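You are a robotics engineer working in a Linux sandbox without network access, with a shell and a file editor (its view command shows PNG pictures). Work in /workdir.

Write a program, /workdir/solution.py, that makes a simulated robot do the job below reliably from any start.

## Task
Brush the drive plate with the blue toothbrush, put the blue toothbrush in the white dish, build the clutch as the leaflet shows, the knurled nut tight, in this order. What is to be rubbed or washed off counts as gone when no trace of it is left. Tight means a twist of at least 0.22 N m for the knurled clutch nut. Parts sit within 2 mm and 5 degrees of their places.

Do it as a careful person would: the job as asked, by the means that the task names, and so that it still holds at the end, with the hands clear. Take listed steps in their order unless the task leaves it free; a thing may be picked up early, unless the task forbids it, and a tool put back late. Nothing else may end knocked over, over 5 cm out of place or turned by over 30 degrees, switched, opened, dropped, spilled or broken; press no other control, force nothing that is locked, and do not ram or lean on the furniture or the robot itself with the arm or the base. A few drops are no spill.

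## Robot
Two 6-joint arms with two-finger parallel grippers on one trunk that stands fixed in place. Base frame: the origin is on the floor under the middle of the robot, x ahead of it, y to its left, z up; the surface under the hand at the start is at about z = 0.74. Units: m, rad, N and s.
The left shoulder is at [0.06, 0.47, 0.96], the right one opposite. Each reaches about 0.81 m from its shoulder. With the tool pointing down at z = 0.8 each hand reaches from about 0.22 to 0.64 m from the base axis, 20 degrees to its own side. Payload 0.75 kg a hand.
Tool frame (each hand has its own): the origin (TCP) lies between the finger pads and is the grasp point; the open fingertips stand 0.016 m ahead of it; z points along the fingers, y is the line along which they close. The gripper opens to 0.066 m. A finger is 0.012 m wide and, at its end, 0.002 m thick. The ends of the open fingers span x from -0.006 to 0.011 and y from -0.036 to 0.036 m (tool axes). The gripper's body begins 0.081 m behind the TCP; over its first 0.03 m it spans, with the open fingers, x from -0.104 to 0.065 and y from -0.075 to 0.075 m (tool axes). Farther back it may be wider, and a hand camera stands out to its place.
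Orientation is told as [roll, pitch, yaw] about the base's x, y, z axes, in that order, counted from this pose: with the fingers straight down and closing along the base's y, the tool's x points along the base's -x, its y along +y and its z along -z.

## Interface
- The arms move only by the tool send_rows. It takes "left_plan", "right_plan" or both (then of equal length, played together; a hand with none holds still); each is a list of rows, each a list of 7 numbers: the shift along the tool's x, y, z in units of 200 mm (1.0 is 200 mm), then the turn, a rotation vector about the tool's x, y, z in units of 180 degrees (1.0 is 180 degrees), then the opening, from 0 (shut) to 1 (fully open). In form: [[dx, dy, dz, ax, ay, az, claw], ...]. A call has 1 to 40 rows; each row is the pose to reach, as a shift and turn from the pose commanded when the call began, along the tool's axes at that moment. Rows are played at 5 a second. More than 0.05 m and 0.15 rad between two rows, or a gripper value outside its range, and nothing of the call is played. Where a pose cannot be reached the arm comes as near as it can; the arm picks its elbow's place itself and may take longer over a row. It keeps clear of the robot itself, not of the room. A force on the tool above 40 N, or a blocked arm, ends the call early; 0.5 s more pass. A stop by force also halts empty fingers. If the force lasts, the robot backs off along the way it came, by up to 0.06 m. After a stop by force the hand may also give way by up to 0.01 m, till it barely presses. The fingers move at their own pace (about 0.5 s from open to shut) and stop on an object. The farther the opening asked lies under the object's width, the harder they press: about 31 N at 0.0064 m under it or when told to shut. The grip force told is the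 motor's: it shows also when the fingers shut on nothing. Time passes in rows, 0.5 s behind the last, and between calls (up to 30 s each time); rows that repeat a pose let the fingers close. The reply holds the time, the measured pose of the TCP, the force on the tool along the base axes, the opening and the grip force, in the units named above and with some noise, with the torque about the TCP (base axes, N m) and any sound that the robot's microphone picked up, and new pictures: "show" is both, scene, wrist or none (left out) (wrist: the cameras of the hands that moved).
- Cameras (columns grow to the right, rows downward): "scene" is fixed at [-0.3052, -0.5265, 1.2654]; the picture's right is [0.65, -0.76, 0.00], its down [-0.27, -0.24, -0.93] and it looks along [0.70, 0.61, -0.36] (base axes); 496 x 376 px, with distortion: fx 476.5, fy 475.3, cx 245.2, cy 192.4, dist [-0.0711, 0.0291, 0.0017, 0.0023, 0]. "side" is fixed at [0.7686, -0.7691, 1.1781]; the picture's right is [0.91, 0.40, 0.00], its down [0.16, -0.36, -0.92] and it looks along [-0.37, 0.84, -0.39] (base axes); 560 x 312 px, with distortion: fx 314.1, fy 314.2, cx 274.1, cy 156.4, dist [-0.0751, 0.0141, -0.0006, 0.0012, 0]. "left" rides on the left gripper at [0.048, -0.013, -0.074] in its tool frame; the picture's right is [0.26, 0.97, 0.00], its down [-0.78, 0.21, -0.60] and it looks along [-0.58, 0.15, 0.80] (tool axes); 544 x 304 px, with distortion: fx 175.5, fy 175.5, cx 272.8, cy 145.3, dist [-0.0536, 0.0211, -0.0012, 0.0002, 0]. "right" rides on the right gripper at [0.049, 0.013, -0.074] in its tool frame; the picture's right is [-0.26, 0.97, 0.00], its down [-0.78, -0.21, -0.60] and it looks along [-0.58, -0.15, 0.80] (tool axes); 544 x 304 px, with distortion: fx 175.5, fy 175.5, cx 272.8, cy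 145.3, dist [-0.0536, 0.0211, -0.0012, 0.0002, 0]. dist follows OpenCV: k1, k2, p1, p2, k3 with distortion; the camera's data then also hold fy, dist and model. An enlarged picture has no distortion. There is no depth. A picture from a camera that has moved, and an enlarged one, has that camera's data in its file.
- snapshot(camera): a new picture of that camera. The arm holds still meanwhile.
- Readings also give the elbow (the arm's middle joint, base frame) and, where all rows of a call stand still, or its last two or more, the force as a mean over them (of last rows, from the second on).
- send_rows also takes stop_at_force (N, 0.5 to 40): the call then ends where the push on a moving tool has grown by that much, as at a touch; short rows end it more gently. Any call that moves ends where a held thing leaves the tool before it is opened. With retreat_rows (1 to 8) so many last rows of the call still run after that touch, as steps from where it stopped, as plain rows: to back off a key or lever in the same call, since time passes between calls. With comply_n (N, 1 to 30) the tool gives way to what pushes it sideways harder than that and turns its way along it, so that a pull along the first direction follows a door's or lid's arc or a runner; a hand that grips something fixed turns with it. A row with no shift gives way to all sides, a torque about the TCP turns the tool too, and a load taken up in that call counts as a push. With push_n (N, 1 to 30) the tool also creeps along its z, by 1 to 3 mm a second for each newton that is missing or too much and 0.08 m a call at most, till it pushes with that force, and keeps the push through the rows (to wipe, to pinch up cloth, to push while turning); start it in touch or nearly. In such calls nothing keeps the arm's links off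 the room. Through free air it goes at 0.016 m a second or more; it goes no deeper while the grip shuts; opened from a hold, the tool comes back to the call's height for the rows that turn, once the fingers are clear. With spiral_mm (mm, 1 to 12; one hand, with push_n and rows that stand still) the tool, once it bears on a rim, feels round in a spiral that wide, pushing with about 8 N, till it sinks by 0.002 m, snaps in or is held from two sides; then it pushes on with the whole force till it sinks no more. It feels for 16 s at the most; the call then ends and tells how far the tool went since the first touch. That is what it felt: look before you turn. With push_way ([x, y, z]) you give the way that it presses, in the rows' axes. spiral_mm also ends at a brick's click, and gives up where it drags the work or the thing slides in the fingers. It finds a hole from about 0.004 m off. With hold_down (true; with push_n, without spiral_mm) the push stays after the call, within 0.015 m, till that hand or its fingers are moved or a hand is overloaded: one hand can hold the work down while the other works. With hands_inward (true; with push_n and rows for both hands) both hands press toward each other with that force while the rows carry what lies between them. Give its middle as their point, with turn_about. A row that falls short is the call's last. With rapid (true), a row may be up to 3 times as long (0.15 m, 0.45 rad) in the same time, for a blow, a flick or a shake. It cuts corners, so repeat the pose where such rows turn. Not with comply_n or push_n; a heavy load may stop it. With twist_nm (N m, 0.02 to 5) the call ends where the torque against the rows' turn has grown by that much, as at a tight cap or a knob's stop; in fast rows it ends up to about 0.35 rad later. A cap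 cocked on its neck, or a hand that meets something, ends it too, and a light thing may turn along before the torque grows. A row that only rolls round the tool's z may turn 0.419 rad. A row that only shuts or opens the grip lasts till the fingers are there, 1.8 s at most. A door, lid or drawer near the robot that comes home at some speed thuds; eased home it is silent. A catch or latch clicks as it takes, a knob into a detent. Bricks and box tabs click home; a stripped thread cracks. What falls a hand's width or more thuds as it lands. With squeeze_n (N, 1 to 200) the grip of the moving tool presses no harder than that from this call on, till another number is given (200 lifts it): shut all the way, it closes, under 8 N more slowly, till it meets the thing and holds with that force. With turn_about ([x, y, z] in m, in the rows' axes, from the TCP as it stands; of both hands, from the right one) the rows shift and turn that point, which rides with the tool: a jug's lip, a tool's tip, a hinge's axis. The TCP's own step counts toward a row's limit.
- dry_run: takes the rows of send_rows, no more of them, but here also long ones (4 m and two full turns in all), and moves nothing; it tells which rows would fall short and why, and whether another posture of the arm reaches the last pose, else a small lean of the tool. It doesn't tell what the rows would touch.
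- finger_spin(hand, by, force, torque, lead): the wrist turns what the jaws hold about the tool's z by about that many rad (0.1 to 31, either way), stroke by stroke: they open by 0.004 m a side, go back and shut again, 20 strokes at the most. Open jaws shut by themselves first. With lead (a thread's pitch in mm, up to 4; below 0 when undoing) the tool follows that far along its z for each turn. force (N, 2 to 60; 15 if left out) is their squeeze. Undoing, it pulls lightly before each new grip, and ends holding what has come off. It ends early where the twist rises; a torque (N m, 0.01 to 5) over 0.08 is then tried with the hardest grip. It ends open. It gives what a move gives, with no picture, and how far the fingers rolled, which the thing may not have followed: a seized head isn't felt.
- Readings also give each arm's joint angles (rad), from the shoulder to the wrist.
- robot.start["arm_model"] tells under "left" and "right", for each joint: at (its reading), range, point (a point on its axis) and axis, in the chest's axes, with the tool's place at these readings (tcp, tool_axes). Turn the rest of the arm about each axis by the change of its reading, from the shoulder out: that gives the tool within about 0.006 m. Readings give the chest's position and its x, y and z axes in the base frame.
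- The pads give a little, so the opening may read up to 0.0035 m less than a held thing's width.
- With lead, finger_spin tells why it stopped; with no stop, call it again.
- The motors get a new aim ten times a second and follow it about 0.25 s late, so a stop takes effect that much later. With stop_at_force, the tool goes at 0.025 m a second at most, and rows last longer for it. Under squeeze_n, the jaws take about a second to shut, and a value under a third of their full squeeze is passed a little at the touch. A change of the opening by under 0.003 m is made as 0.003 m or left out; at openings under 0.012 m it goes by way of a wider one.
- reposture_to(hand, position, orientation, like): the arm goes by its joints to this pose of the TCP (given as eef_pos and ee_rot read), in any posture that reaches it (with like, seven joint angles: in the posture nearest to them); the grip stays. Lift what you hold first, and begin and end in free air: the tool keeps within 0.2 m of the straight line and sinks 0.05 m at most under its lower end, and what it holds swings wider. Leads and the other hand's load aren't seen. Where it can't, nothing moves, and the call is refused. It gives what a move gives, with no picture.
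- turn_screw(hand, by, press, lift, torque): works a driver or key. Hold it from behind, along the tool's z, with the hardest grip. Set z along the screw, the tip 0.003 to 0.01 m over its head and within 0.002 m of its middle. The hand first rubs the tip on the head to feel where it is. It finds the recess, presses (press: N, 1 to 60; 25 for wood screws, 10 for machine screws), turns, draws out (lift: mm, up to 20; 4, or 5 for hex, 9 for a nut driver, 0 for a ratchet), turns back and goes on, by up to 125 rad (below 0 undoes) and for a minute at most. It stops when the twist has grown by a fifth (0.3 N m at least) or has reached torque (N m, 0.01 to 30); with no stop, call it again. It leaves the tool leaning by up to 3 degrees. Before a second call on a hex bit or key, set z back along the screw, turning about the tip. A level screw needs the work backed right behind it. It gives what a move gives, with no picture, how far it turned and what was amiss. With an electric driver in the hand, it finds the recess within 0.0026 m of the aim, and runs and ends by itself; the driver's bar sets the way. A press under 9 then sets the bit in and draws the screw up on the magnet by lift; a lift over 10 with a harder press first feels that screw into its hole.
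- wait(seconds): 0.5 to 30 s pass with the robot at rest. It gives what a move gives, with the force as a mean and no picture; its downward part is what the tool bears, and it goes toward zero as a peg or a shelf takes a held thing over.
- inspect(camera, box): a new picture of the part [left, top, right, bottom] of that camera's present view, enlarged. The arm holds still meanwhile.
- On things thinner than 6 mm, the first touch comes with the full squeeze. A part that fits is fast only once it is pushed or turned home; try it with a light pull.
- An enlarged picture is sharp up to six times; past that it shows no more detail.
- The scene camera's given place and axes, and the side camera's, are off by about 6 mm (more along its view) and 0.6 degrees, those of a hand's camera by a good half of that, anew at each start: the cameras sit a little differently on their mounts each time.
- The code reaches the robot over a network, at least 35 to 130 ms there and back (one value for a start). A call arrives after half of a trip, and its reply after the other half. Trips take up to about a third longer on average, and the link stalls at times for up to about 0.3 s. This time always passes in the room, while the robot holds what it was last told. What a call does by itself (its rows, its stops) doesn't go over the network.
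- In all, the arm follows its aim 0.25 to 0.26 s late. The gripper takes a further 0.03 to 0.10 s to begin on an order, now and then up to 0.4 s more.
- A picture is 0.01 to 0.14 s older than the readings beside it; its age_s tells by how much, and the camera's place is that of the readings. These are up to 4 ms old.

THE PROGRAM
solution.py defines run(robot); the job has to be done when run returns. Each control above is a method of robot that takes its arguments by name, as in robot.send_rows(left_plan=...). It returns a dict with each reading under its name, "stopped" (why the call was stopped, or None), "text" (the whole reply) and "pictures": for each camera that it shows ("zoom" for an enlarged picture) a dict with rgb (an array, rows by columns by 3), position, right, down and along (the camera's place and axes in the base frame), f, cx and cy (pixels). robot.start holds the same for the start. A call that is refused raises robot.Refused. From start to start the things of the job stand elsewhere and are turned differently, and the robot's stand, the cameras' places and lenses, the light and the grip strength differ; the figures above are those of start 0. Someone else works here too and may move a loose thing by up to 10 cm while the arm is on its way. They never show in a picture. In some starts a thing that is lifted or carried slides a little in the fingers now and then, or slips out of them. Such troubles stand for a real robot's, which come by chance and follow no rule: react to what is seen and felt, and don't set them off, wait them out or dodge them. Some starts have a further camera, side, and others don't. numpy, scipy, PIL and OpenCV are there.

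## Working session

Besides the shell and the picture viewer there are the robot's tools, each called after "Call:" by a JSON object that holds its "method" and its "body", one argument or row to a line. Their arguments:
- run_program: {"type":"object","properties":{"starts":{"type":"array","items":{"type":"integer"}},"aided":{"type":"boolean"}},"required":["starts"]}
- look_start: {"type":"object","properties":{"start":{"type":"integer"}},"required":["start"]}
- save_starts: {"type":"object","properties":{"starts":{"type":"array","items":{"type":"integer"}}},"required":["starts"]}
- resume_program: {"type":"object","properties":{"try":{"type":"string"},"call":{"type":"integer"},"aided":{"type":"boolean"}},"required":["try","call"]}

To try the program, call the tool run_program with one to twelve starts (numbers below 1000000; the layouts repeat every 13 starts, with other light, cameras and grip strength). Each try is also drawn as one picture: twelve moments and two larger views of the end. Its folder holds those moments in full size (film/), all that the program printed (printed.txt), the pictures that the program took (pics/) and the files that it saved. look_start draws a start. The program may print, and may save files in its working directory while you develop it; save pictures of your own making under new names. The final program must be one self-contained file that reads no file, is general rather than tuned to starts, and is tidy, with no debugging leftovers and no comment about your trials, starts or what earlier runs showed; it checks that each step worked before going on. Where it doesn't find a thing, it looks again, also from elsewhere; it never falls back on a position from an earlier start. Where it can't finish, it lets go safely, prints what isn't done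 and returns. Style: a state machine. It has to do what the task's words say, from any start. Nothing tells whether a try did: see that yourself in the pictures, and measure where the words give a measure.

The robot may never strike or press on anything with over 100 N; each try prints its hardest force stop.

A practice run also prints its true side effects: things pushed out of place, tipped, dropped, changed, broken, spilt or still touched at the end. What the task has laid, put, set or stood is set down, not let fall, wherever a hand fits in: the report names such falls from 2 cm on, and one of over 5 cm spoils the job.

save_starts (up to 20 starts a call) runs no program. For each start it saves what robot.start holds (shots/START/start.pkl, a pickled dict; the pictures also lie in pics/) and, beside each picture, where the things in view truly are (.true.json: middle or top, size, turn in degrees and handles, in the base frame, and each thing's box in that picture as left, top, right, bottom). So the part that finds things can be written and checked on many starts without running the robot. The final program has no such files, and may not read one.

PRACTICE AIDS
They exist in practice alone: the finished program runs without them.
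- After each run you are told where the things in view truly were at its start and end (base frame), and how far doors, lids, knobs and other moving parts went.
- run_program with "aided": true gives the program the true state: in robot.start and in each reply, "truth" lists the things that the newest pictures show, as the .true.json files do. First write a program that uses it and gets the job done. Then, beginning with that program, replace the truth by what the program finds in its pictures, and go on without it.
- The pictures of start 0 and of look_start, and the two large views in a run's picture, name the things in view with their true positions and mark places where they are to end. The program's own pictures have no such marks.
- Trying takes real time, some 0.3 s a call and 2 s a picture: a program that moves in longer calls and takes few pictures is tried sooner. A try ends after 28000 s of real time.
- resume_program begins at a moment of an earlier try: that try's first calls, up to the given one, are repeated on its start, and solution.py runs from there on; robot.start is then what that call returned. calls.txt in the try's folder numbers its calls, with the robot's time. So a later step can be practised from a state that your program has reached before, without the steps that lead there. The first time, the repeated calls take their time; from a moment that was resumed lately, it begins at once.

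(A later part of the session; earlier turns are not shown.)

```bash
cd /workdir && cat src/m_job.py
```

```text
# ----------------------------------------------------------------------------- the job

RUBBING = 0.55              # the way that the bristles go on each eighth of the plate
UNDER_BRUSH = flat(-21 * MM, 0, 0)      # the place of the brush's rest
DISH_FLOOR = 4.5 * MM
NUT_ON, NUT_HOME, PITCH = 97.5 * MM, 90 * MM, 1.25 * MM
# The parts in the leaflet's order, with the heights of their undersides.
STEPS = ([(FRICTION, 45.8 * MM), (STEEL, 49.8 * MM), (FRICTION, 51.8 * MM), (PLATE, 52.4 * MM)]
         + [(SPRING, 55.4 * MM)] * 7 + [(COVER, 77.6 * MM), (NUT, NUT_ON)])
# The rims that a part has to pass on its way down, and the play that it has there.
GATES = {PLATE: [(STUD_TOP, 2 * MM), (SHAFT_TOP, 1.2 * MM)], COVER: [(PLATE_TOP, 1.2 * MM)],
         NUT: [(STUD_TOP, 1 * MM)]}


class Job(Team):
    """The state machine. Each state is a method that returns the next one. After a mishap the
    job takes up again at its phase: the state that decides what the present task still needs."""

    PATIENCE = 60               # states that may pass without progress

    def __init__(self, robot):
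        super().__init__(robot)
        self.phase, self.tries = self.calibrate_left, 0
        self.shots = []
        self.stained = list(spokes(8, FIRST_SECTOR + np.pi / 8))    # where the plate is still to be brushed
        self.rounds = 0
        self.cleared = False        # no part lies too close to the jig
        self.seating = None         # the part that was let go on the jig, and its place there
        self.misfits = 0            # times that the part in the hand was offered to its place
        self.coaxings = 0           # times that a hanging disc was drawn toward its seat
        self.turned = 0.0           # how far the nut has been turned
        self.undone = ["brush the drive plate", "put the toothbrush in the dish", "build the clutch",
                       "tighten the nut"]

    def run(self):
        state = self.phase
        while state:
            self.tries += 1
            if self.tries > self.PATIENCE:
                state = self.begin(self.give_up) if self.phase not in (self.give_up, self.finish) else None
            try:
                state = state and state()
            except Exception as trouble:
                print(f"Trouble: {trouble}.")
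                self.note(trouble)
                state = self.recover
        print("Not done: " + "; ".join(self.undone) + "." if self.undone else "The job is done.")

    def note(self, trouble):
        pass

    def begin(self, phase, done=None):
        """Go on to a phase, having made progress."""
        self.phase, self.tries = phase, 0
        if done:
            self.undone.remove(done)
        return phase

    def recover(self):
        """Draw the hand that was at work straight up and clear."""
        hand = self.out
        hand.ease()
        if not hand.held and hand.claw == 0:
            hand.grip(hand.width + 12 * MM)
        lift = max(20 * MM, self.world.lift(move(hand.tool, hand.bulk())))
        if hand.tool[2, 3] < TABLE + 0.16:
            hand.need(hand.slide(hand.raised(hand.tool, lift), 6 * MM))
        if hand.held:
            hand.check_hold(3)
        fallen = hand.held and hand.held.kind is BRUSH and hand.hold.flush
        return self.right_brush if fallen and self.phase != self.give_up else self.phase

    def give_up(self):
        """Put down what is still held."""
        for hand in self.hands:
            if hand.held and self.tries < 8:
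                self.lay_brush() if hand.held.kind is BRUSH else self.put_down(hand)
            elif hand.held:
                self.use(hand).slide(shifted(hand.tool, UP * (TABLE - hand.tool[2, 3])), 4 * MM, stop_at_force=10)
                hand.release(hand.width + 10 * MM, 50 * MM)
        return self.begin(self.finish)

    def finish(self):
        self.out.park()

    # -- getting to know the arms and the table

    def first_scan(self, hand):
        for place, least in zip(SCANS[hand.name], (0.8, 0.75, 0.7, 0.6)):
            self.scan(hand, [place])
            if hand.learn_mount(least):
                break
        else:
            raise Mishap(f"the {hand.name} camera does not show the fingers")
        self.shots = [shot for shot in self.shots if shot[0] is not hand] + self.scan(hand)

    def calibrate_left(self):
        self.world.things.clear()
        self.first_scan(self.left)
        jigs = Chart(self.shots, STOCK[JIG][0]).things(JIG, self.world)
        if not (jigs and self.left.calibrate(jigs[0], 0.23)):
            raise Mishap("the jig is not to be seen")
        self.world.add(jigs[0])
        self.take_stock(self.shots)
        return self.begin(self.calibrate_right)

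    def calibrate_right(self):
        """The left hand sees the plate before and after the right one, in case it is moved meanwhile."""
        plate = self.find(self.left, self.loose(PLATE)[0])
        before = plate.T
        self.first_scan(self.right)
        calibrated = self.right.calibrate(plate, 0.17)
        by_right, plate.T = plate.T, before
        if not (calibrated and self.use(self.left).recognise(plate) and length((plate.T - before)[:2, 3]) < 4 * MM):
            raise Mishap("the drive plate is not where it was")
        self.align(plate.T[:3, 3], by_right[:3, 3])
        return self.begin(self.survey)

    def survey(self):
        """Enter all things anew, now that the pictures fit together, and look again for those missing."""
        self.world.things = self.world.all(JIG) + self.world.all(PLATE)
        if not self.take_stock(self.shots):
            self.take_stock([shot for hand in self.hands for shot in self.scan(hand, shift=(-0.06, 0.1))])
        for brush in self.world.all(BRUSH):
            self.world.add(Thing(BRUSH_REST, brush.T @ UNDER_BRUSH))
        return self.begin(self.brush)

    # -- brushing

    def brush(self):
        hand = self.right
        if self.left.held:
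            self.put_down(self.left)
        if hand.held and hand.held.kind is not BRUSH:
            self.put_down(hand)
        if not hand.held:
            return self.take_brush
        return self.rub if self.stained else self.inspect_plate

    def take_brush(self):
        hand, plate = self.right, self.loose(PLATE)[0]
        brush = self.find(hand, self.loose(BRUSH)[0])
        if brush.level is not None and brush.T[2, 2] > np.cos(4 * DEG):
            self.world.one(BRUSH_REST).T = brush.T @ UNDER_BRUSH
        using = cache(lambda grip: self.planner.righting(hand, brush, grip.T) if brush.lying
                      else (self.planner.rubbing(hand, plate, grip.T).mean(), None))
        grip, _, _ = self.planner.best(hand, brush, using)
        if not grip:
            raise Mishap("the toothbrush is out of reach")
        self.take(hand, brush, grip)
        return self.right_brush if grip.flush else self.phase

    def right_brush(self):
        """Lay a toothbrush that had fallen over down on its bristles."""
        hand, brush = self.right, self.right.held
        _, place = self.planner.righting(hand, brush, hand.hold.T)
        path = place @ righting_path(hand.hold.T)
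        hand.travel(shifted(path[0], UP * 25 * MM))
        hand.need(hand.poise(shifted(path[0], UP * 12 * MM), within=2 * MM))
        hand.need(hand.slide(path[0], 4 * MM))
        hand.need(hand.send([hand.joints_for(T) for T in (*path, path[-1])], squeeze_n=8))
        hand.note("flip", hand.miss(path[-1]))
        hand.release(hand.width + 8 * MM, 0)
        brush.T, brush.level = place @ pose(-BRUSH_HEAD * [1, 0, 0]) @ ON_BRISTLES, TABLE
        hand.need(hand.slide(hand.tool @ pose(-UP * 30 * MM), 6 * MM))
        return self.take_brush

    def turn_plate(self):
        """Move and turn the plate so that the brush reaches what is left to do."""
        hand, grasp = self.right, self.right.grasp
        costs_at = cache(lambda x, y: self.planner.rubbing(hand, Thing(PLATE, flat(x, y, TABLE)), grasp))

        def brushing(plate, _):
            angles = np.array(self.stained) + yaw_of(plate.T) - hand.bearing(plate.middle)
            return 2 * costs_at(*plate.T[:2, 3])[np.floor(angles / (np.pi / 4)).astype(int) % 8].mean()

        if self.tries > 10:
            self.lay_brush()
        self.shift(self.loose(PLATE)[0], hand, brushing)
        return self.brush

    def rub(self):
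        """Rub one part of the plate, as low as makes the bristles drag. The plate creeps under
        them, so it is looked at anew each time."""
        hand = self.right
        plate = self.find(hand, self.loose(PLATE)[0])
        self.use(hand).check_hold(2)
        slid = step_of(inv(hand.hold.T) @ hand.grasp)
        if length(slid[:3]) > 10 * MM or length(slid[3:]) > 18 * DEG:
            self.lay_brush()
            return self.brush
        for angle in self.stained:
            T, half, cost = self.planner.stroke(hand, plate, angle, hand.grasp)
            if cost < AWKWARD:
                break
        else:
            return self.turn_plate
        bristles = move(inv(hand.grasp), BRISTLES)
        reach = length((move(T, bristles) - hand.chain.shoulder)[:2])
        hand.travel(shifted(T, UP * 17 * MM))
        hand.need(hand.poise(shifted(T, UP * 7.5 * MM), bristles, 2.5 * MM))
        plate.known, height, lag, rubbed = False, 7.5 * MM, 0.0, 0.0
        while rubbed < RUBBING:
            bears = lag > 3.5 * MM
            if not bears:
                height -= 0.7 * MM + 0.6 * max(0.0, hand.miss(T, bristles)[2] - 1 * MM)
            elif lag > 10 * MM:
                height += 0.7 * MM
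            if abs(height) > 12 * MM:
                raise Mishap("the bristles do not run on the drive plate")
            middle, swing = hand.joints_for(shifted(T, UP * height)), half + np.clip(lag, 0, 6 * MM)
            hand.goal = np.r_[hand.goal[0], middle[1:]]
            sides = (0, -1, -1, 0, 1, 1) * (3 if bears else 1)
            hand.need(hand.send([middle + np.eye(6)[0] * side * swing / reach for side in sides]))
            lag = (hand.goal[0] - hand.q[0]) * reach
            rubbed += 12 * max(swing - lag, 4 * MM) * (bears and lag > 3 * MM)
            hand.note("rub", height, lag, hand.miss(T, bristles)[2])
        hand.need(hand.slide(hand.raised(hand.tool, 40 * MM), 8 * MM))
        self.stained.remove(angle)
        return self.begin(self.brush)

    def inspect_plate(self):
        """Look at the plate from several sides for brown that is left."""
        hand = self.right
        plate, tints = self.find(hand, self.loose(PLATE)[0]), []
        for aside, lean in ((0, 0.6), (-0.9, 0.4), (0.9, 0.3), (0, 0)):
            if self.use(hand).view(plate.middle, 0.19, aside, lean):
                view = hand.picture(plate.points, 25 * MM)
                if hand.sight(plate, 3 * MM, 3 * DEG, view):
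                    tints.append(browning(view, inv(hand.camera(view)) @ plate.T))
                    hand.note("tint", tints[-1] / 10)
            if len(tints) > 1 and np.isfinite(tints).any(0).all():
                break
        if not tints:
            raise Mishap("the drive plate is not to be seen")
        brown = np.any(np.nan_to_num(tints) > CLEAN, 0).reshape(8, 2).any(1)
        self.rounds += 1
        if brown.any() and self.rounds < 4:
            self.stained = list(spokes(8, FIRST_SECTOR + np.pi / 8)[brown])
            return self.begin(self.brush)
        return self.begin(self.stow, None if brown.any() else "brush the drive plate")

    def lay_brush(self):
        """Lay the toothbrush in the dish, on its bristles."""
        hand = self.right
        dish = self.find(hand, self.loose(DISH)[0])
        lying = pose((BRISTLES[0], 0, DISH_FLOOR)) @ SCRUBBING
        places = [flat(*dish.T[:2, 3], TABLE, yaw_of(dish.T) + turn + askew * DEG) @ lying
                  for turn in (0, np.pi) for askew in (0, -8, 8)]
        place = self.planner.place_for(self.use(hand), places, 25 * MM)
        if place is None:
            raise Mishap("the dish is out of reach")
        hand.set_down(place)

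    def stow(self):
        """Put the toothbrush in the dish, and see that it lies there."""
        if self.right.held:
            self.lay_brush()
        brush, dish = self.find(self.right, self.loose(BRUSH)[0]), self.find(self.right, self.loose(DISH)[0])
        if np.all(np.abs(move(inv(dish.T), brush.points)[:, :2]) < np.array([118, 48]) * MM):
            return self.begin(self.build, "put the toothbrush in the dish")
        return self.take_brush

    # -- building

    @property
    def step(self):
        return STEPS[sum(thing.fitted for thing in self.world.things)]

    def seats(self):
        """The poses in which the next part may sit on the jig."""
        (kind, height), jig = self.step, self.world.one(JIG).T
        if kind is SPRING:
            standing = [spring.T[:3, 3] for spring in self.world.all(SPRING) if spring.fitted]
            return [flat(*hole[:2], jig[2, 3] + height, yaw) for hole in move(self.world.one(PLATE).T, HOLES)
                    for yaw in HEADINGS if all(length(hole - other) > 15 * MM for other in standing)]
        yaws = spokes(round(2 * np.pi / kind.shape.period), KEY) if kind.shape.period else HEADINGS
        return [jig @ flat(0, 0, height, yaw) for yaw in yaws]

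    def round_shaft(self, part):
        """Whether a disc hangs round the jig's shaft."""
        x, y, z = part.T[:3, 3] - self.world.one(JIG).T[:3, 3]
        return part.kind in DISCS and np.hypot(x, y) < 24 * MM and z < STUD_TOP

    def places(self, part):
        """The poses in which the part may be let go on the jig, and how high over them it is brought there."""
        places, height = self.seats(), self.step[1]
        if part.kind in DISCS:
            places, height = [shifted(seat, UP * (HUB_TOP + 2 * MM - height)) for seat in places], HUB_TOP + 2 * MM
        if self.round_shaft(part):
            return [place for place in places if abs(yaw_of(inv(place) @ part.T)) < 65 * DEG], 25 * MM
        return places, 20 * MM if part.kind is SPRING else STUD_TOP + 11 * MM - height

    def build(self):
        if self.right.held:
            self.put_down(self.right)
        if self.left.held:
            return self.fit_part
        return self.check_seat if self.seating else self.take_part if self.cleared else self.clear_jig

    def clear_jig(self):
        """Move away the parts that the growing clutch would shut in."""
        hand, jig = self.left, self.world.one(JIG)
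        for part in self.world.all(NUT) + self.world.all(COVER) + self.world.all(SPRING):
            if self.tries < 12 and not part.moves and length(part.middle - jig.middle) < 0.17:
                cost = min(self.planner.taking_later(hand, part), 4 * AWKWARD)
                if cost > AWKWARD / 2 and self.shift(
                        part, hand, lambda part, _: self.planner.taking_later(hand, part), 3 * cost):
                    return self.build
        self.cleared = True
        return self.begin(self.build)

    def take_part(self):
        """Take the next part, the farthest first. What the left hand cannot use as it lies is moved first."""
        hand = self.left
        part = max(self.loose(self.step[0]),
                   key=lambda part: (part.level is None) + length(part.middle - hand.chain.shoulder))
        near = length((part.middle - hand.chain.shoulder)[:2]) < hand.REACH
        part = self.find(hand if near else self.right, part)
        seats = sorted(self.seats(), key=lambda seat: abs(yaw_of(inv(seat) @ part.T)))
        for seat in seats:
            if part.sits_in(seat):
                self.seating = part, seat
                return self.check_seat
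        placing = self.planner.placing(hand, part, *self.places(part))
        grip, _, cost = self.planner.best(hand, part, placing) if near else (None, None, np.inf)
        in_line = abs(yaw_of(inv(seats[0]) @ part.T)) < 4.5 * DEG
        if self.round_shaft(part) and (cost == np.inf or in_line and self.coaxings < 3):
            self.seating = part, seats[0]
            return self.coax_disc
        limit = cost - 3 * (1 + part.moves)
        if limit < 1 or not self.shift(
                part, hand, lambda moved, most: self.planner.best(hand, moved, placing, most)[2], limit):
            self.take(hand, part, grip)
        self.misfits = self.coaxings = 0
        return self.build

    def coax_disc(self):
        """Draw a disc that hangs on the hub's edge over it, so that it drops into its seat."""
        hand, grip = self.use(self.left), self.planner.coaxing(self.left, self.seating[0])
        self.coaxings += 1 if grip else 3
        if grip:
            hand.reach(self.world.one(JIG), grip, 22 * MM)
            hand.grip(grip.width, 5)
            hand.release(grip.width + 6 * MM, 57 * MM)
        return self.check_seat

    def fit_part(self):
        hand, kind, part = self.use(self.left), self.step[0], self.left.held
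        part.T = hand.tool @ inv(hand.grasp)
        places, rise = self.places(part)
        place = self.planner.place_for(hand, places, rise)
        self.misfits += 1
        if place is None or self.misfits > 3:
            self.put_down(hand)
            part.known = False
            return self.build
        if not self.round_shaft(part):
            hand.travel(shifted(place, UP * rise) @ hand.grasp)
            hand.check_hold(2)
        fit = self.fit_disc if kind in DISCS else self.fit_spring if kind is SPRING else self.fit_on_shaft
        self.seating = part, fit(place)
        hand.release(hand.width + (5 if kind in DISCS else 9) * MM, 57 * MM if kind in DISCS else 38 * MM)
        return self.check_seat

    def line_up(self, base, place, rim):
        """Hold the part just over the rim that it has to pass, and see both from there.
        `place` gives the part's pose at a height, from the pose of its base."""
        hand = self.left
        hand.need(hand.poise(place(rim + 4 * MM) @ hand.grasp, inv(hand.grasp)[:3, 3]))
        hand.check_hold(1)
        hand.sight(base, 0.7 * MM, 0.4 * DEG)
        hand.need(hand.poise(place(rim + 4 * MM) @ hand.grasp, inv(hand.grasp)[:3, 3]))

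    def fit_disc(self, place):
        """The inner finger stops on the hub, so the disc goes on with its far side low and drops the rest."""
        hand, jig, height = self.left, self.world.one(JIG), self.step[1]
        yaw = yaw_of(inv(jig.T) @ place)

        def dipped(lift):
            """The disc's pose, dipped as far as its seat allows, and the stud behind the inner finger.
            In the hand, a disc looks a little farther from the camera than it is."""
            tips, fingers = (move(hand.grasp, finger_points(hand.width + 2 * MM, back)) for back in (0, 60 * MM))
            near = unit(np.r_[tips.mean(0)[:2], 0])
            inner = (tips @ near).min()
            top = HUB_TOP + max(0.0, 0.6 * MM - tips[:, 2].min())
            for dip in np.linspace(np.clip((top - height - 0.8 * MM) / (inner + 50 * MM), 0, 5 * DEG), 0, 11):
                T = flat(0, 0, 0, yaw) @ pose(UP * (top - dip * inner), rot(np.cross(near, UP) * dip))
                if JIG.shape.distance(move(T, fingers) + UP * MM).min() > -0.8 * MM:
                    break
            ahead = unit((jig.middle - (hand.tool @ hand.mount)[:3, 3]) * [1, 1, 0])
            return shifted(jig.T @ T, UP * lift + ahead * 0.35 * MM)

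        hand.need(hand.slide(dipped(18 * MM) @ hand.grasp, 8 * MM))
        self.line_up(jig, dipped, 5 * MM)
        bias = np.zeros(3)
        for leeway in np.linspace(0, 1, 8):
            hand.need(hand.stroke(shifted(dipped(-1 * MM), bias) @ hand.grasp, 10 * MM))
            miss = hand.held_miss(dipped(0))
            hand.note("disc", miss, yaw_of(inv(dipped(0)) @ hand.tool @ inv(hand.grasp)), dipped(0))
            if length(miss[:2]) < (0.5 + 0.6 * leeway) * MM and miss[2] < (0.8 + 2.4 * leeway) * MM:
                return jig.T @ flat(0, 0, height, yaw)
            bias[:2] = np.clip(bias - 0.4 * miss, -0.8 * MM, 0.8 * MM)[:2]
        raise Mishap(f"the {hand.held.kind.name} does not go onto the hub")

    def fit_spring(self, place):
        hand, plate = self.left, self.world.one(PLATE)
        hole = (inv(plate.T) @ place)[:3, 3] * [1, 1, 0]

        def at(z):
            return flat(*move(plate.T, hole + UP * z), yaw_of(place))

        self.line_up(plate, at, FACE)
        if not hand.enter(at(FACE), 1.9 * MM, 0.9 * MM):
            raise Mishap("the spring does not go into its hole")
        hand.settle(at(2 * MM))
        return at(3 * MM)

    def fit_on_shaft(self, place):
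        hand, jig, (kind, height) = self.left, self.world.one(JIG), self.step
        yaw, top = yaw_of(inv(jig.T) @ place), GATES[kind][0][0]

        def at(z, twist=0):
            return jig.T @ flat(0, 0, z, yaw + twist * DEG)

        hand.need(hand.slide(at(top + 10 * MM) @ hand.grasp, 6 * MM))
        self.line_up(jig, at, top)
        if not all(hand.enter(at(rim), 2.8 * MM, play) for rim, play in GATES[kind]):
            raise Mishap(f"the {kind.name} does not go onto the shaft")
        for twist in (0, 2, 0, -2, 4, -4) if kind is PLATE else (0, 0):
            if hand.settle(at(height, twist)) < 2.5 * MM:
                if twist:
                    hand.settle(at(height))
                return at(height)
        raise Mishap(f"the {kind.name} does not go home")

    def follow_plate(self):
        """See how the drive plate stands on its key now; the move by which it got there."""
        plate = self.world.one(PLATE)
        before = plate.T
        self.left.sight(plate, 0.7 * MM, 1.5 * DEG)
        for spring in self.world.all(SPRING):
            spring.T = plate.T @ inv(before) @ spring.T if spring.fitted else spring.T
        return plate.T @ inv(before)

    def sits(self, part, seat):
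        """Whether a part is seen at its seat, from where the hand is or else from two more sides.
        If not, it is left at the pose in which it was seen last."""
        hand, seen = self.use(self.left), seat
        for side, doubt in ((None, 0.7 * MM), ((0, 0.1), 1 * MM), ((0.9, 0.4), 4 * MM)):
            part.T, part.level = seat, None
            if side and not hand.view(part.middle, 0.12 + 0.8 * part.kind.radius, *side):
                continue
            if part.kind is SPRING:
                part.T = seat = self.follow_plate() @ seat
            if hand.sight(part, doubt, 3 * DEG):
                seen = part.T
                if part.sits_in(seat):
                    return True
        part.T = seen
        return False

    def check_seat(self):
        part, seat = self.seating
        sits, self.seating = self.sits(part, seat), None
        if not sits:
            raise Mishap(f"the {part.kind.name} does not sit in its place")
        part.T, part.level, part.fitted = flat(*part.T[:2, 3], seat[2, 3], yaw_of(part.T)), seat[2, 3], True
        if part.kind is NUT:
            return self.begin(self.tighten, "build the clutch")
        return self.begin(self.square_plate if self.step[0] is COVER else self.build)

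    @property
    def askew(self):
        """By how much the drive plate is turned within its play on the key."""
        return wrap(yaw_of(inv(self.world.one(JIG).T) @ self.world.one(PLATE).T) - KEY)

    def square_plate(self):
        """Turn the drive plate to the middle of its play, so that the springs stand in their places."""
        hand, plate = self.use(self.left), self.world.one(PLATE)
        if abs(self.askew) < 0.8 * DEG or self.tries > 4 or not (grip := self.planner.twisting(hand, plate)):
            return self.begin(self.build)
        hand.reach(plate, grip, 30 * MM)
        hand.ease()
        hand.grip(0, 6, squeeze_n=200)
        self.follow_plate()
        turn = flat(*plate.middle, -self.askew) @ pose(-plate.middle)
        hand.note("square", self.askew / DEG / 1e3, hand.miss(plate.T @ grip.T))
        hand.need(hand.slide(turn @ hand.tool_at(hand.goal), 2 * MM))
        plate.T = turn @ plate.T
        hand.release(grip.opening, 38 * MM)
        self.follow_plate()
        return self.square_plate

    # -- tightening

    def tighten(self):
        """Turn the nut stroke by stroke, until it has twice in a row withstood the wrist."""
        hand, jig, nut = self.use(self.left), self.world.one(JIG), self.world.one(NUT)
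        travel = 2 * np.pi * (NUT_ON - NUT_HOME) / PITCH

        def at(yaw, lift=0.0):
            height = max(NUT_HOME, NUT_ON - PITCH * (self.turned + first - yaw) / (2 * np.pi))
            return flat(*move(jig.T, UP * (height + lift)), yaw) @ grasp

        grasp, first, last = self.planner.turns(hand, nut)
        hand.claw = NUT_OPENING / OPENING
        hand.travel(at(first, 30 * MM))
        hand.sight(jig, 0.7 * MM, 0.4 * DEG)
        hand.need(hand.poise(at(first, 6 * MM)))
        stops = 0
        while stops < 2:
            if length(hand.miss(at(first, 0.5 * MM))) > 1.5 * MM:
                hand.need(hand.poise(at(first, 0.5 * MM), within=1.2 * MM))
            hand.ease()
            hand.grip(0)
            if abs(hand.width - 2 * NUT.radius + 1.5 * MM) > 3.5 * MM:
                raise Mishap("the fingers missed the knurled nut")
            slow = stops > 0 or self.turned > travel + 1.5
            yaws = np.arange(first, max(last, first - 1) if slow else last, -0.03 if slow else -0.13)[1:]
            twist = 0.36 if slow and self.turned < travel + 4 else 0.26
            arrived = hand.send([hand.joints_for(at(yaw, -0.6 * MM)) for yaw in yaws], twist_nm=twist)
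            hand.need(arrived or hand.says("the torque grew"))
            stroke = (first - yaw_of(hand.tool @ inv(grasp)) + 0.5) % (2 * np.pi) - 0.5
            hand.note("turn", stroke / DEG / 1e3, self.turned / DEG / 1e3, twist, hand.miss(at(first - stroke)), hand.reply["left_torque"])
            self.turned += max(0.0, stroke)
            stops = 0 if arrived or self.turned < travel - 2 else stops + 1
            hand.grip(NUT_OPENING, 3)
            if stops < 2:
                back = np.linspace(first - stroke, first + 0.03, 2 + int(abs(stroke) / 0.35))[1:]
                lift = PITCH * (first - back) / (2 * np.pi) * (self.turned < travel)
                hand.need(hand.send([hand.joints_for(at(yaw, z + 0.5 * MM)) for yaw, z in zip(back, lift)]
                                    + [hand.joints_for(at(first, 0.5 * MM))] * 2, rapid=True))
            self.tries += 0.5
            if self.tries > self.PATIENCE:
                raise Mishap("the knurled nut does not come tight")
        hand.release(NUT_OPENING, 38 * MM)
        if not self.sits(nut, jig.T @ flat(0, 0, NUT_HOME)):
            self.turned = travel - 2 * np.pi * max(0.0, nut.T[2, 3] - jig.T[2, 3] - NUT_HOME) / PITCH
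            raise Mishap("the knurled nut is not down on the cover")
        return self.begin(self.finish, "tighten the nut")


def run(robot):
    Job(robot).run()
```

```bash
cd /workdir && cat src/k_hand.py src/l_team.py
```

```text
# ----------------------------------------------------------------------------- a hand at work

class Mishap(Exception):
    """A step went wrong in a way that a fresh look may mend."""


class Search:
    """Where an opening may be, given the places at which a part has met its rim."""

    GRID = np.stack(np.meshgrid(*[np.arange(-4, 4.01, 0.2)] * 2), -1) * MM

    def __init__(self, window):
        self.window = window
        self.belief = (1 + np.sum(self.GRID ** 2, -1) / MM ** 2) ** -2.0

    def missed(self, place):
        self.belief *= 1 - 0.85 * np.exp(-np.sum((self.GRID - place) ** 2, -1) / self.window ** 2)

    def best(self):
        chance = cv2.GaussianBlur(self.belief, (0, 0), 0.6 * self.window / (0.2 * MM))
        return np.r_[self.GRID[np.unravel_index(np.argmax(chance), chance.shape)], 0]


PLAIN_SHARE = {PLATE: 0.6, BRUSH: 0.93}       # a fit that finds this much of the outline needs no rival


class Hand(Arm):
    """An arm at work: it looks at things, takes them and sets them down."""

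    def __init__(self, robot, name, world):
        super().__init__(robot, name)
        self.world, self.calibration = world, Calibration(self)
        self.held = None            # the thing in the hand
        self.hold = None            # the grip that was chosen for it
        self.grasp = None           # the tool's pose in that thing's frame, as last seen

    # -- travelling

    def bulk(self):
        """Points on the hand and on what it holds, in the tool frame."""
        points = np.r_[finger_points(max(self.width, self.claw * OPENING)), BODY]
        return np.r_[points, move(inv(self.grasp), self.held.kind.points)] if self.held else points

    def travel(self, T):
        """Go to a pose, as low as is safe but over everything on the way."""
        points = self.bulk()
        poses = [self.tool_at(q) for q in [self.goal] + self.sweep(self.joints_for(T))]
        lifts = np.pad([self.world.lift(move(P, points)) for P in poses], 1, "edge")
        way = [self.raised(P, lifts[k:k + 3].max()) for k, P in enumerate(poses)]
        route = self.line(way[0], 15 * MM) + [self.joints_for(way[0])] * int(lifts[0] > 10 * MM)
        for start, end in zip(way, way[1:]):
            route += self.line(end, 40 * MM, start)
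        route += [route[-1]] * int(lifts[-1] > 10 * MM) + self.line(T, 12 * MM, way[-1])
        self.need(self.send(route + route[-1:], learn=length(route[-1] - self.goal)))

    def need(self, arrived):
        """Raise a mishap if a move was cut short or the held thing has gone."""
        if self.held and (self.width < 0.5 * self.hold.width or self.says("left the tool")):
            lost = self.let_go()
            self.world.drop(lost)
            raise Mishap(f"the {lost.kind.name} slipped out of the hand")
        if not arrived:
            raise Mishap(f"the {self.name} arm was stopped")

    def park(self):
        side = np.sign(self.chain.shoulder[1])
        place = self.chain.shoulder + [0.32 if self.held else 0.24, 0.04 * side, -0.02]
        self.travel(pose(place, leaning(0.15 * side, 0)))

    def view_pose(self, point, distance, turn=0.0, lean=0.0):
        """A pose from which the camera sees a point behind the fingers."""
        home, points = self.bearing(point), self.bulk()
        for farther in (0, 0.03, 0.06):
            for angle in sorted(np.arange(-0.3, 1.1, 0.05), key=lambda angle: abs(angle - lean)):
                R = rot(polar(angle, home - np.pi / 2)) @ leaning(home + turn, 0)
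                ray = unit(R @ [-0.3, self.mount[1, 3] * (40 if self.held else -5), 1.0])
                T = pose(point - ray * (distance + farther) - R @ self.mount[:3, 3], R)
                if self.strain(T) < 4 and self.world.clearance(move(T, points)) >= 20 * MM:
                    return T
        return None

    def view(self, point, distance, turn=0.0, lean=0.0):
        """Go where the camera sees a point; False if there is no such place."""
        self.claw = self.claw if self.held else 1.0
        T = self.view_pose(point, distance, turn, lean)
        if T is not None:
            self.travel(T)
        return T is not None

    # -- looking

    def picture(self, points, margin=0.0, of_held=False):
        """A picture enlarged round points in the room, with the fingers and a brush in them struck out."""
        points = (points[:, None] + polar(margin, spokes(4))).reshape(-1, 3)
        view = self.look(move(inv(self.tool @ self.mount), points))
        mask_fingers(view, self.width, self.mount)
        if self.held and self.held.kind is BRUSH and not of_held:
            mask(view, move(inv(self.grasp @ self.mount), BRUSH.points))
        return view

    def camera(self, view):
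        return self.tool_at(view.q) @ self.mount

    def hiders(self, view, thing):
        """What may hide a thing, with its pose in the camera."""
        back = inv(self.camera(view))
        near = [(other.kind.shape, back @ other.T) for other in self.world.things
                if other is not thing and other.kind.shape.solids
                and length(other.middle - thing.middle) < other.kind.radius + thing.kind.radius + 0.02]
        if self.held and self.held is not thing:
            near.append((self.held.kind.shape, inv(self.grasp @ self.mount)))
        return near

    def learn_mount(self, least):
        """Find how the camera sits on the hand, from the fingers at two openings.
        False if less than that share of their outline shows, or the two pictures disagree."""
        T, sights = inv(self.mount), []
        for width in (0.6 * OPENING, OPENING):
            self.grip(width)
            shape = finger_shape(self.width, self.mount)
            sights.append((self.look(move(T, shape.rows[:, :3]), 0.3), shape))

        def guess(view, shape):
            matches = [view.match(shape, shifted(T, UP * depth), 0.14 * view.f, blur=1.5)
                       for depth in np.arange(-21, 22, 3) * MM]
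            return pose(max(matches, key=lambda match: match[0])[1][:3, 3], T[:3, :3])

        fits = max(([refine(shape, start, [(view, np.eye(4), [])], scatter(8 * MM, 0.01), 10, T)
                     for view, shape in sights] for start in [guess(*sight) for sight in sights]),
                   key=lambda fits: fits[0].share + fits[1].share)
        self.note("mount", *sights[0], fits[0])
        self.note("mount", *sights[1], fits[1])
        if min(fit.share for fit in fits) < least or length((fits[0].T - fits[1].T)[:3, 3]) > 1.8 * MM:
            return False
        for fit in fits:
            self.calibration.add_mount(fit)
        return True

    def seek(self, view, thing, doubt, turn):
        """Fit a thing that may be this far off its pose to a picture."""
        spread = self.calibration.doubt(view, thing.T, thing.spot) + thing.spread(doubt, turn)
        fit = locate(view, thing.kind.shape, inv(self.camera(view)) @ thing.T,
                     spread + scatter(2.5 * MM, DEG) * thing.landmark, self.hiders(view, thing))
        if thing.kind in DISCS and thing.level is None and other_disc(view, thing.kind, fit.T):
            fit.share = 0.0
        return fit

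    def credit(self, view, thing, doubt, turn):
        """How much a picture speaks for a thing, and its pose there. A loose fit needs much of the outline in view."""
        fit = self.seek(view, thing, doubt, turn)
        T = self.camera(view) @ fit.T
        if (thing.kind is BRUSH and not brush_colours(view, fit.T, thing.lying)
                or thing.landmark and (tilt_of(T) > 2.5 * DEG or abs(T[2, 3] - thing.level) > 3.5 * MM)):
            return 0.0, T
        return min(fit.share, 1.0 if thing.level else fit.count / (0.4 * len(thing.kind.shape.rows))), T

    def hunt(self, view, kind):
        """The poses, with their credits, in which a wide picture may show a fallen thing.
        The likely directions are found first, and then how the thing would lie in each."""
        camera = self.camera(view)
        for other in self.world.all(kind):
            if not other.fitted:
                mask(view, move(inv(camera), other.points))

        def matches(rays, reach):
            middles = [(ray, camera[:3, 3] + ray * (TABLE + z - camera[2, 3]) / ray[2])
                       for ray in unit(rays @ camera[:3, :3].T) for z in np.arange(0, 85, 12) * MM]
            found = [view.match(kind.shape, inv(camera) @ T, reach, blur=2.0, step=2) for ray, middle in middles
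                     for T, _ in Thing(kind, pose(middle)).postures(0.0, 1.0) if T[:3, 2] @ ray < -0.55]
            return [T for _, T in sorted(found, key=lambda match: -match[0])]

        rays, found = [], []
        for T in matches(view.rays(view.size * [[0.25, 0.35], [0.5, 0.45], [0.75, 0.35]]), 110):
            if len(rays) < 3 and all(length(unit(T[:3, 3]) - ray) > 0.1 for ray in rays):
                rays.append(unit(T[:3, 3]))
        for ray in rays:
            found += sorted((self.credit(view, Thing(kind, camera @ T, None), 8 * MM, np.pi)
                             for T in matches(ray[None], 24)[:4]), key=lambda fit: -fit[0])[:1]
        return found

    def sight(self, thing, doubt, turn, view=None):
        """Look at a thing that may be this far off its pose, and correct the pose.
        A landmark also improves the calibration. False if the thing is not there."""
        calibration = self.calibration
        view = view or self.picture(thing.points, 3 * doubt + 3 * MM)
        fit = self.seek(view, thing, doubt, turn)
        self.note("sight", view, thing.kind, fit, thing.T)
        if fit.share < 0.5 or fit.count < 20:
            return False
        if thing.landmark:
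            if thing.spot not in calibration.spots:
                thing.spot = Spot(self.camera(view) @ fit.T, thing.level)
            calibration.add(view, thing.spot, fit)
            fit = refine(thing.kind.shape, fit.T, [(view, np.eye(4), self.hiders(view, thing))],
                         calibration.doubt(view, thing.spot.T, thing.spot), 2,
                         inv(self.camera(view)) @ thing.spot.T)
        thing.T = self.camera(view) @ fit.T
        if thing.level is not None and not (thing.lying or thing.kind is BRUSH):
            thing.T = flat(*(thing.middle - UP * thing.kind.height / 2), yaw_of(thing.T))
        return True

    def recognise(self, thing, aside=0.0, lean=0.0):
        """Look at a thing from close by, in whichever way it may lie; False if it is not there."""
        if not self.view(thing.middle, 0.12 + 0.8 * min(thing.kind.radius, 0.1), aside, lean):
            return False
        doubt, enough = (8 * MM, PLAIN_SHARE.get(thing.kind, 0.8)) if thing.level else (14 * MM, 0.9)
        turn = np.pi if thing.kind in LANDMARKS and not thing.known else 8 * DEG
        view, thing.spot = self.picture(thing.points, 3 * doubt + 3 * MM), None
        for other in self.world.all(SPRING) if thing.kind is SPRING else []:
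            if other is not thing and other.fitted:
                mask(view, move(inv(self.camera(view)), other.points))
        before, best, needed = (thing.T, thing.level), None, 0.0
        for thing.T, thing.level in [before] + thing.postures(self.bearing(thing.middle)):
            share, _ = self.credit(view, thing, doubt, turn)
            least = 0.7 if thing.level is None else 0.6 if thing.kind is BRUSH else 0.5
            if share > max(needed + 0.07 * (thing.level != before[1]), least):
                best, needed = (thing.T, thing.level), share + 0.05
                if share > enough:
                    break
        thing.T, thing.level = best or before
        if not (self.sight(thing, doubt, turn, view) and best):
            thing.T, thing.level = before
            return False
        on_table = flat(*thing.T[:2, 3], TABLE, yaw_of(thing.T))
        if thing.level is None and thing.sits_in(on_table):
            thing.T, thing.level = on_table, TABLE
        if thing.rest and not thing.rest.known and thing.level:
            self.see_rest(view, thing)
        thing.known = True
        return True

    def see_rest(self, view, disc):
        """Find how the rest under a disc is turned."""
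        rest, camera = disc.rest, self.camera(view)
        rest.T = flat(*disc.T[:2, 3], disc.T[2, 3] - REST, yaw_of(rest.T))
        fit = locate(view, rest.kind.shape, inv(camera) @ rest.T,
                     scatter(np.array([2, 2, 0.5]) * MM, np.array([0.3, 0.3, 6]) * DEG), self.hiders(view, rest))
        self.note("sight", view, rest.kind, fit, rest.T)
        T = camera @ fit.T if fit.share > 0.5 else rest.T
        rest.T, rest.known = flat(*T[:2, 3], TABLE, yaw_of(T)), True

    def note(self, *what):
        pass

    def calibrate(self, thing, distance):
        """Look at a thing from five sides, to find the errors in the arm's readings."""
        sides = [(1.1, 0, 0), (1, 1.2, 0.3), (1, -1.2, 0.15), (1, 0, 0.6), (0.9, -0.3, 0.1)]
        seen, doubt, turn = set(), 15 * MM, 5 * DEG
        for k, (scale, aside, lean) in enumerate(sides + sides[:2]):
            if (k % 5 not in seen and self.view(thing.middle, distance * scale, aside, lean)
                    and self.sight(thing, doubt, turn)):
                seen, doubt, turn = seen | {k % 5}, 2 * MM, DEG
        return len(seen) >= 4

    def check_hold(self, loose):
        """See how the thing lies in the hand; `loose` widens the search for it."""
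        kind, G = self.held.kind, self.grasp
        self.held.T = self.tool @ inv(G)
        view = self.picture(self.held.points, 5 * MM * loose + 3 * MM, of_held=True)
        pads = carry(flat(*move(G, TIP), np.arctan2(-G[0, 1], G[1, 1])))
        turns = np.array([0.4, 1.5, 0.3] if kind is BRUSH else [0.4, 1, 1 if kind in DISCS else 2]) * DEG
        spread = pads @ scatter(np.array([1, 0.3, 0.5]) * MM, turns) @ pads.T
        fit, wide = (locate(view, kind.shape, inv(G @ self.mount), spread * scale ** 2, self.hiders(view, self.held))
                     for scale in (loose, 6))
        self.note("hold", view, kind, fit, self.held.T, wide)
        if wide.share > max(fit.share + 0.07, 0.55):
            fit = wide
        if fit.share > 0.42 and fit.count > 12:
            self.grasp = inv(self.mount @ fit.T)

    # -- taking and setting down

    def reach(self, thing, grip, rise):
        """Bring the open fingers down from a height into place for a grip on a thing."""
        self.claw = grip.opening / OPENING
        self.travel(shifted(thing.T @ grip.T, UP * rise))
        if not self.sight(thing, 2 * MM, 1.5 * DEG):
            thing.level = None if thing.kind in DISCS else thing.level
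            raise Mishap(f"the {thing.kind.name} is not where it was")
        T = thing.T @ grip.T
        self.need(self.poise(shifted(T, UP * 5 * MM), within=1.0 * MM))
        for _ in range(5):
            self.need(self.stroke(shifted(T, -UP * 1.2 * MM * grip.flush), 9 * MM, not grip.flush))
            miss = self.miss(T)
            self.note("take", miss)
            if length(miss[:2]) < 1.5 * MM and (grip.flush or abs(miss[2]) < grip.slack):
                break

    def take(self, thing, grip):
        """Come down on a thing, close on it and lift it."""
        self.reach(thing, grip, thing.kind.height + 14 * MM)
        self.grip(0, 6, squeeze_n=200)
        G = inv(thing.T) @ self.tool
        self.note("closed", self.miss(thing.T @ grip.T))
        if not -4 * MM < self.width - grip.width < 2.5 * MM:
            self.release(grip.opening, 30 * MM)
            raise Mishap(f"the fingers missed the {thing.kind.name}")
        self.held, self.hold = thing, grip
        self.grasp = G @ pose((0, (inv(G) @ grip.T)[1, 3], 0))
        self.world.things.remove(thing)
        self.burden(thing.kind.weight)
        T = thing.T @ grip.T
        if (way := self.world.way_out(thing)) is not None:
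            self.need(self.slide(T := shifted(T, way), 4 * MM))
        self.need(self.slide(self.raised(T, 35 * MM), 6 * MM))
        self.check_hold(2.5)

    def let_go(self):
        """Give the held thing back to the world, where the hand last had it."""
        thing, self.held = self.held, None
        thing.T, thing.spot, thing.rest, thing.level = self.tool @ inv(self.grasp), None, None, None
        self.world.things.append(thing)
        self.burden(-thing.kind.weight)
        return thing

    def release(self, opening, rise):
        """Open the fingers and draw the hand straight up."""
        if self.held:
            self.let_go()
        self.ease()
        self.grip(opening)
        self.slide(self.raised(self.tool, rise), 6 * MM)

    def held_miss(self, T):
        """By what the held thing is off from a pose."""
        return (self.tool @ inv(self.grasp))[:3, 3] - T[:3, 3]

    def enter(self, gate, depth, window):
        """Peck the held part that deep past a rim that it meets at the pose `gate`; False if it will not go."""
        search, bias = Search(window), np.zeros(3)
        for _ in range(12):
            aim = search.best()
            self.need(self.stroke(shifted(gate, aim + bias - UP * (depth + 2.7 * MM)) @ self.grasp, depth + 8 * MM))
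            miss = self.held_miss(gate)
            self.note("peck", miss, aim, bias)
            if miss[2] < -depth:
                return True
            search.missed(miss[:2])
            bias[:2] = np.clip(bias + 0.5 * (aim - miss), -1.5 * MM, 1.5 * MM)[:2]
        return False

    def settle(self, T):
        """Lower the held part to a pose until it bears; the height by which it stays short."""
        self.need(self.slide(shifted(T, -UP * 1.5 * MM) @ self.grasp, 3 * MM))
        for beyond in (3.5 * MM, 5.5 * MM):
            if self.held_miss(T)[2] > 1.5 * MM:
                self.need(self.slide(shifted(T, -UP * beyond) @ self.grasp, 3 * MM))
        self.note("settle", self.held_miss(T))
        return self.held_miss(T)[2]

    def set_down(self, place):
        """Stand the held thing in a place and let go of it."""
        thing = self.held
        self.travel(shifted(place, UP * 20 * MM) @ self.grasp)
        self.check_hold(1.5)
        low = max(0.0, -move(self.grasp, finger_points(self.width))[:, 2].min())
        self.need(self.poise(shifted(place, UP * (low + 5 * MM)) @ self.grasp, within=1.5 * MM))
        self.need(self.stroke(shifted(place, UP * (low - 0.7 * MM)) @ self.grasp, 8 * MM))
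        self.note("set", self.held_miss(place))
        self.release(self.width + 10 * MM, 40 * MM)
        thing.T = flat(*thing.T[:2, 3], place[2, 3], yaw_of(thing.T) - yaw_of(place)) @ pose(axes=place[:3, :3])
        thing.level = TABLE if tilt_of(place) < DEG else None


# ----------------------------------------------------------------------------- both hands

ROWS = (0.33, 0.5, 0.67)
SCANS = {"left": [(x, y) for y, way in ((0.56, 1), (0.27, -1), (-0.02, 1)) for x in ROWS[::way]],
         "right": [(x, y) for y, way in ((-0.33, 1), (-0.04, -1)) for x in ROWS[::way]]}
FIELD = np.array([[0.11, 0.2, 0], [0.11, -0.2, 0], [-0.11, 0.17, 0], [-0.11, -0.17, 0]])


class Team:
    """Both hands, of which one at a time is out over the table, and their search for things."""

    def __init__(self, robot):
        self.world = World()
        self.planner = Planner(self.world)
        self.left, self.right = self.hands = [Hand(robot, name, self.world) for name in ("left", "right")]
        self.out = self.right

    def use(self, hand):
        if self.out is not hand:
            self.out.park()
            self.out = hand
        return hand

    def scan(self, hand, places=None, shift=(0, 0)):
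        """Pictures from high over some places, or else over the hand's whole side of the table."""
        self.use(hand)
        points = [np.r_[np.add(place[:2], shift), TABLE] for place in (SCANS[hand.name] if places is None else places)]
        return [(hand, hand.picture(point + FIELD)) for point in points
                if hand.view(point, 0.34, -0.8 * hand.bearing(point), 0.15)]

    def take_stock(self, shots):
        """Enter what the pictures show of the things that are still missing; True if none is left."""
        charts = {height: Chart(shots, height) for height in {height for height, _ in STOCK.values()}}
        for kind, (height, _) in STOCK.items():
            missing = kind.count - len(self.world.all(kind))
            for thing in charts[height].things(kind, self.world)[:missing] if missing else []:
                self.world.add(thing)
        self.world.ground = np.vstack([thing.points[:, :2] for thing in self.world.things if thing.kind is not LEAFLET])
        return all(len(self.world.all(kind)) == kind.count for kind in STOCK)

    def guesses(self, kind, shots):
        """The things of a kind that pictures may show: those lying flat, then those that lean."""
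        for height in {STOCK[kind][0], 4 * MM}:
            for thing in Chart(shots, height).things(kind, self.world)[:2]:
                thing.level = None if kind is BRUSH else thing.level
                yield thing
        fits = [fit for hand, view in shots if kind in LANDMARKS for fit in hand.hunt(view, kind)]
        for credit, T in sorted(fits, key=lambda fit: -fit[0])[:4]:
            if credit > 0.8:
                yield Thing(kind, T, None)

    def search(self, kind, hand, near=None):
        """Look for a thing round a place, and then all over the table."""
        other = self.right if hand is self.left else self.left
        rounds = [] if near is None else [(hand, [near]), (hand, near + polar(0.1, spokes(4)))]
        for scanner, places in rounds + [(hand, None), (other, None)]:
            for thing in self.guesses(kind, self.scan(scanner, places)):
                self.world.add(thing)
                if scanner.recognise(thing):
                    return thing
                self.world.things.remove(thing)
        raise Mishap(f"no {kind.name} is to be found")

    def loose(self, kind):
        """The things of a kind that are not on the jig; they are sought if none is known."""
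        things = [thing for thing in self.world.all(kind) if not thing.fitted]
        return things or [self.search(kind, self.out)]

    def find(self, hand, thing):
        """The thing as seen from close by, or the one that is found in its stead."""
        sides = [(0, 0)] if thing.level else [(0, 0), (0.9, 0.3), (-0.9, 0.2)]
        if any(self.use(hand).recognise(thing, *side) for side in sides):
            return thing
        self.world.things.remove(thing)
        try:
            return self.search(thing.kind, hand, thing.middle)
        except Mishap:
            self.world.things.append(thing)
            raise

    def align(self, by_left, by_right):
        """Make both arms agree on a point that they have seen."""
        ways = [np.cross(UP, by_left - hand.chain.shoulder)[:2] * sign for hand, sign in zip(self.hands, (1, -1))]
        angles = np.linalg.solve(np.column_stack(ways), (by_right - by_left)[:2])
        if np.abs(angles).max() > 8 * DEG:
            raise Mishap("the arms do not agree on where the drive plate lies")
        turn, _ = [hand.calibration.swing(angle) for hand, angle in zip(self.hands, angles)]
        for thing in self.world.things:
            thing.T = turn @ thing.T

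    def shift(self, thing, user, onward, limit=np.inf):
        """Move a part to where its user can work with it; False if that would cost more than the limit."""
        plans = {hand: self.planner.shift(hand, thing, user, onward, limit) for hand in self.hands if not hand.held}
        hand = min(plans, key=lambda hand: plans[hand][2])
        if plans[hand][2] >= limit:
            if limit == np.inf:
                raise Mishap(f"the {thing.kind.name} is out of reach")
            return False
        if tilt_of(plans[hand][1]) > LEAN / 2:
            self.find(hand, self.world.one(PLATE))
        thing = self.find(hand, thing)
        grip, place, cost = self.planner.shift(hand, thing, user, onward)
        if cost < np.inf:
            self.take(hand, thing, grip)
            hand.set_down(place)
            thing.moves += 1
        return True

    def take(self, hand, thing, grip):
        self.planner.failed.append(thing.T @ grip.T)
        self.use(hand).take(thing, grip)
        self.planner.failed.pop()

    def put_down(self, hand):
        """Stand the held thing on a free part of the table."""
        spots = self.world.free_spots(hand.held, [hand.chain.shoulder])
        for spot in spots:
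            place = self.planner.place_for(hand, [flat(*(spot + UP * MM), yaw) for yaw in HEADINGS], 30 * MM)
            if place is not None:
                return self.use(hand).set_down(shifted(place, -UP * MM))
        raise Mishap(f"there is no room for the {hand.held.kind.name}")
```

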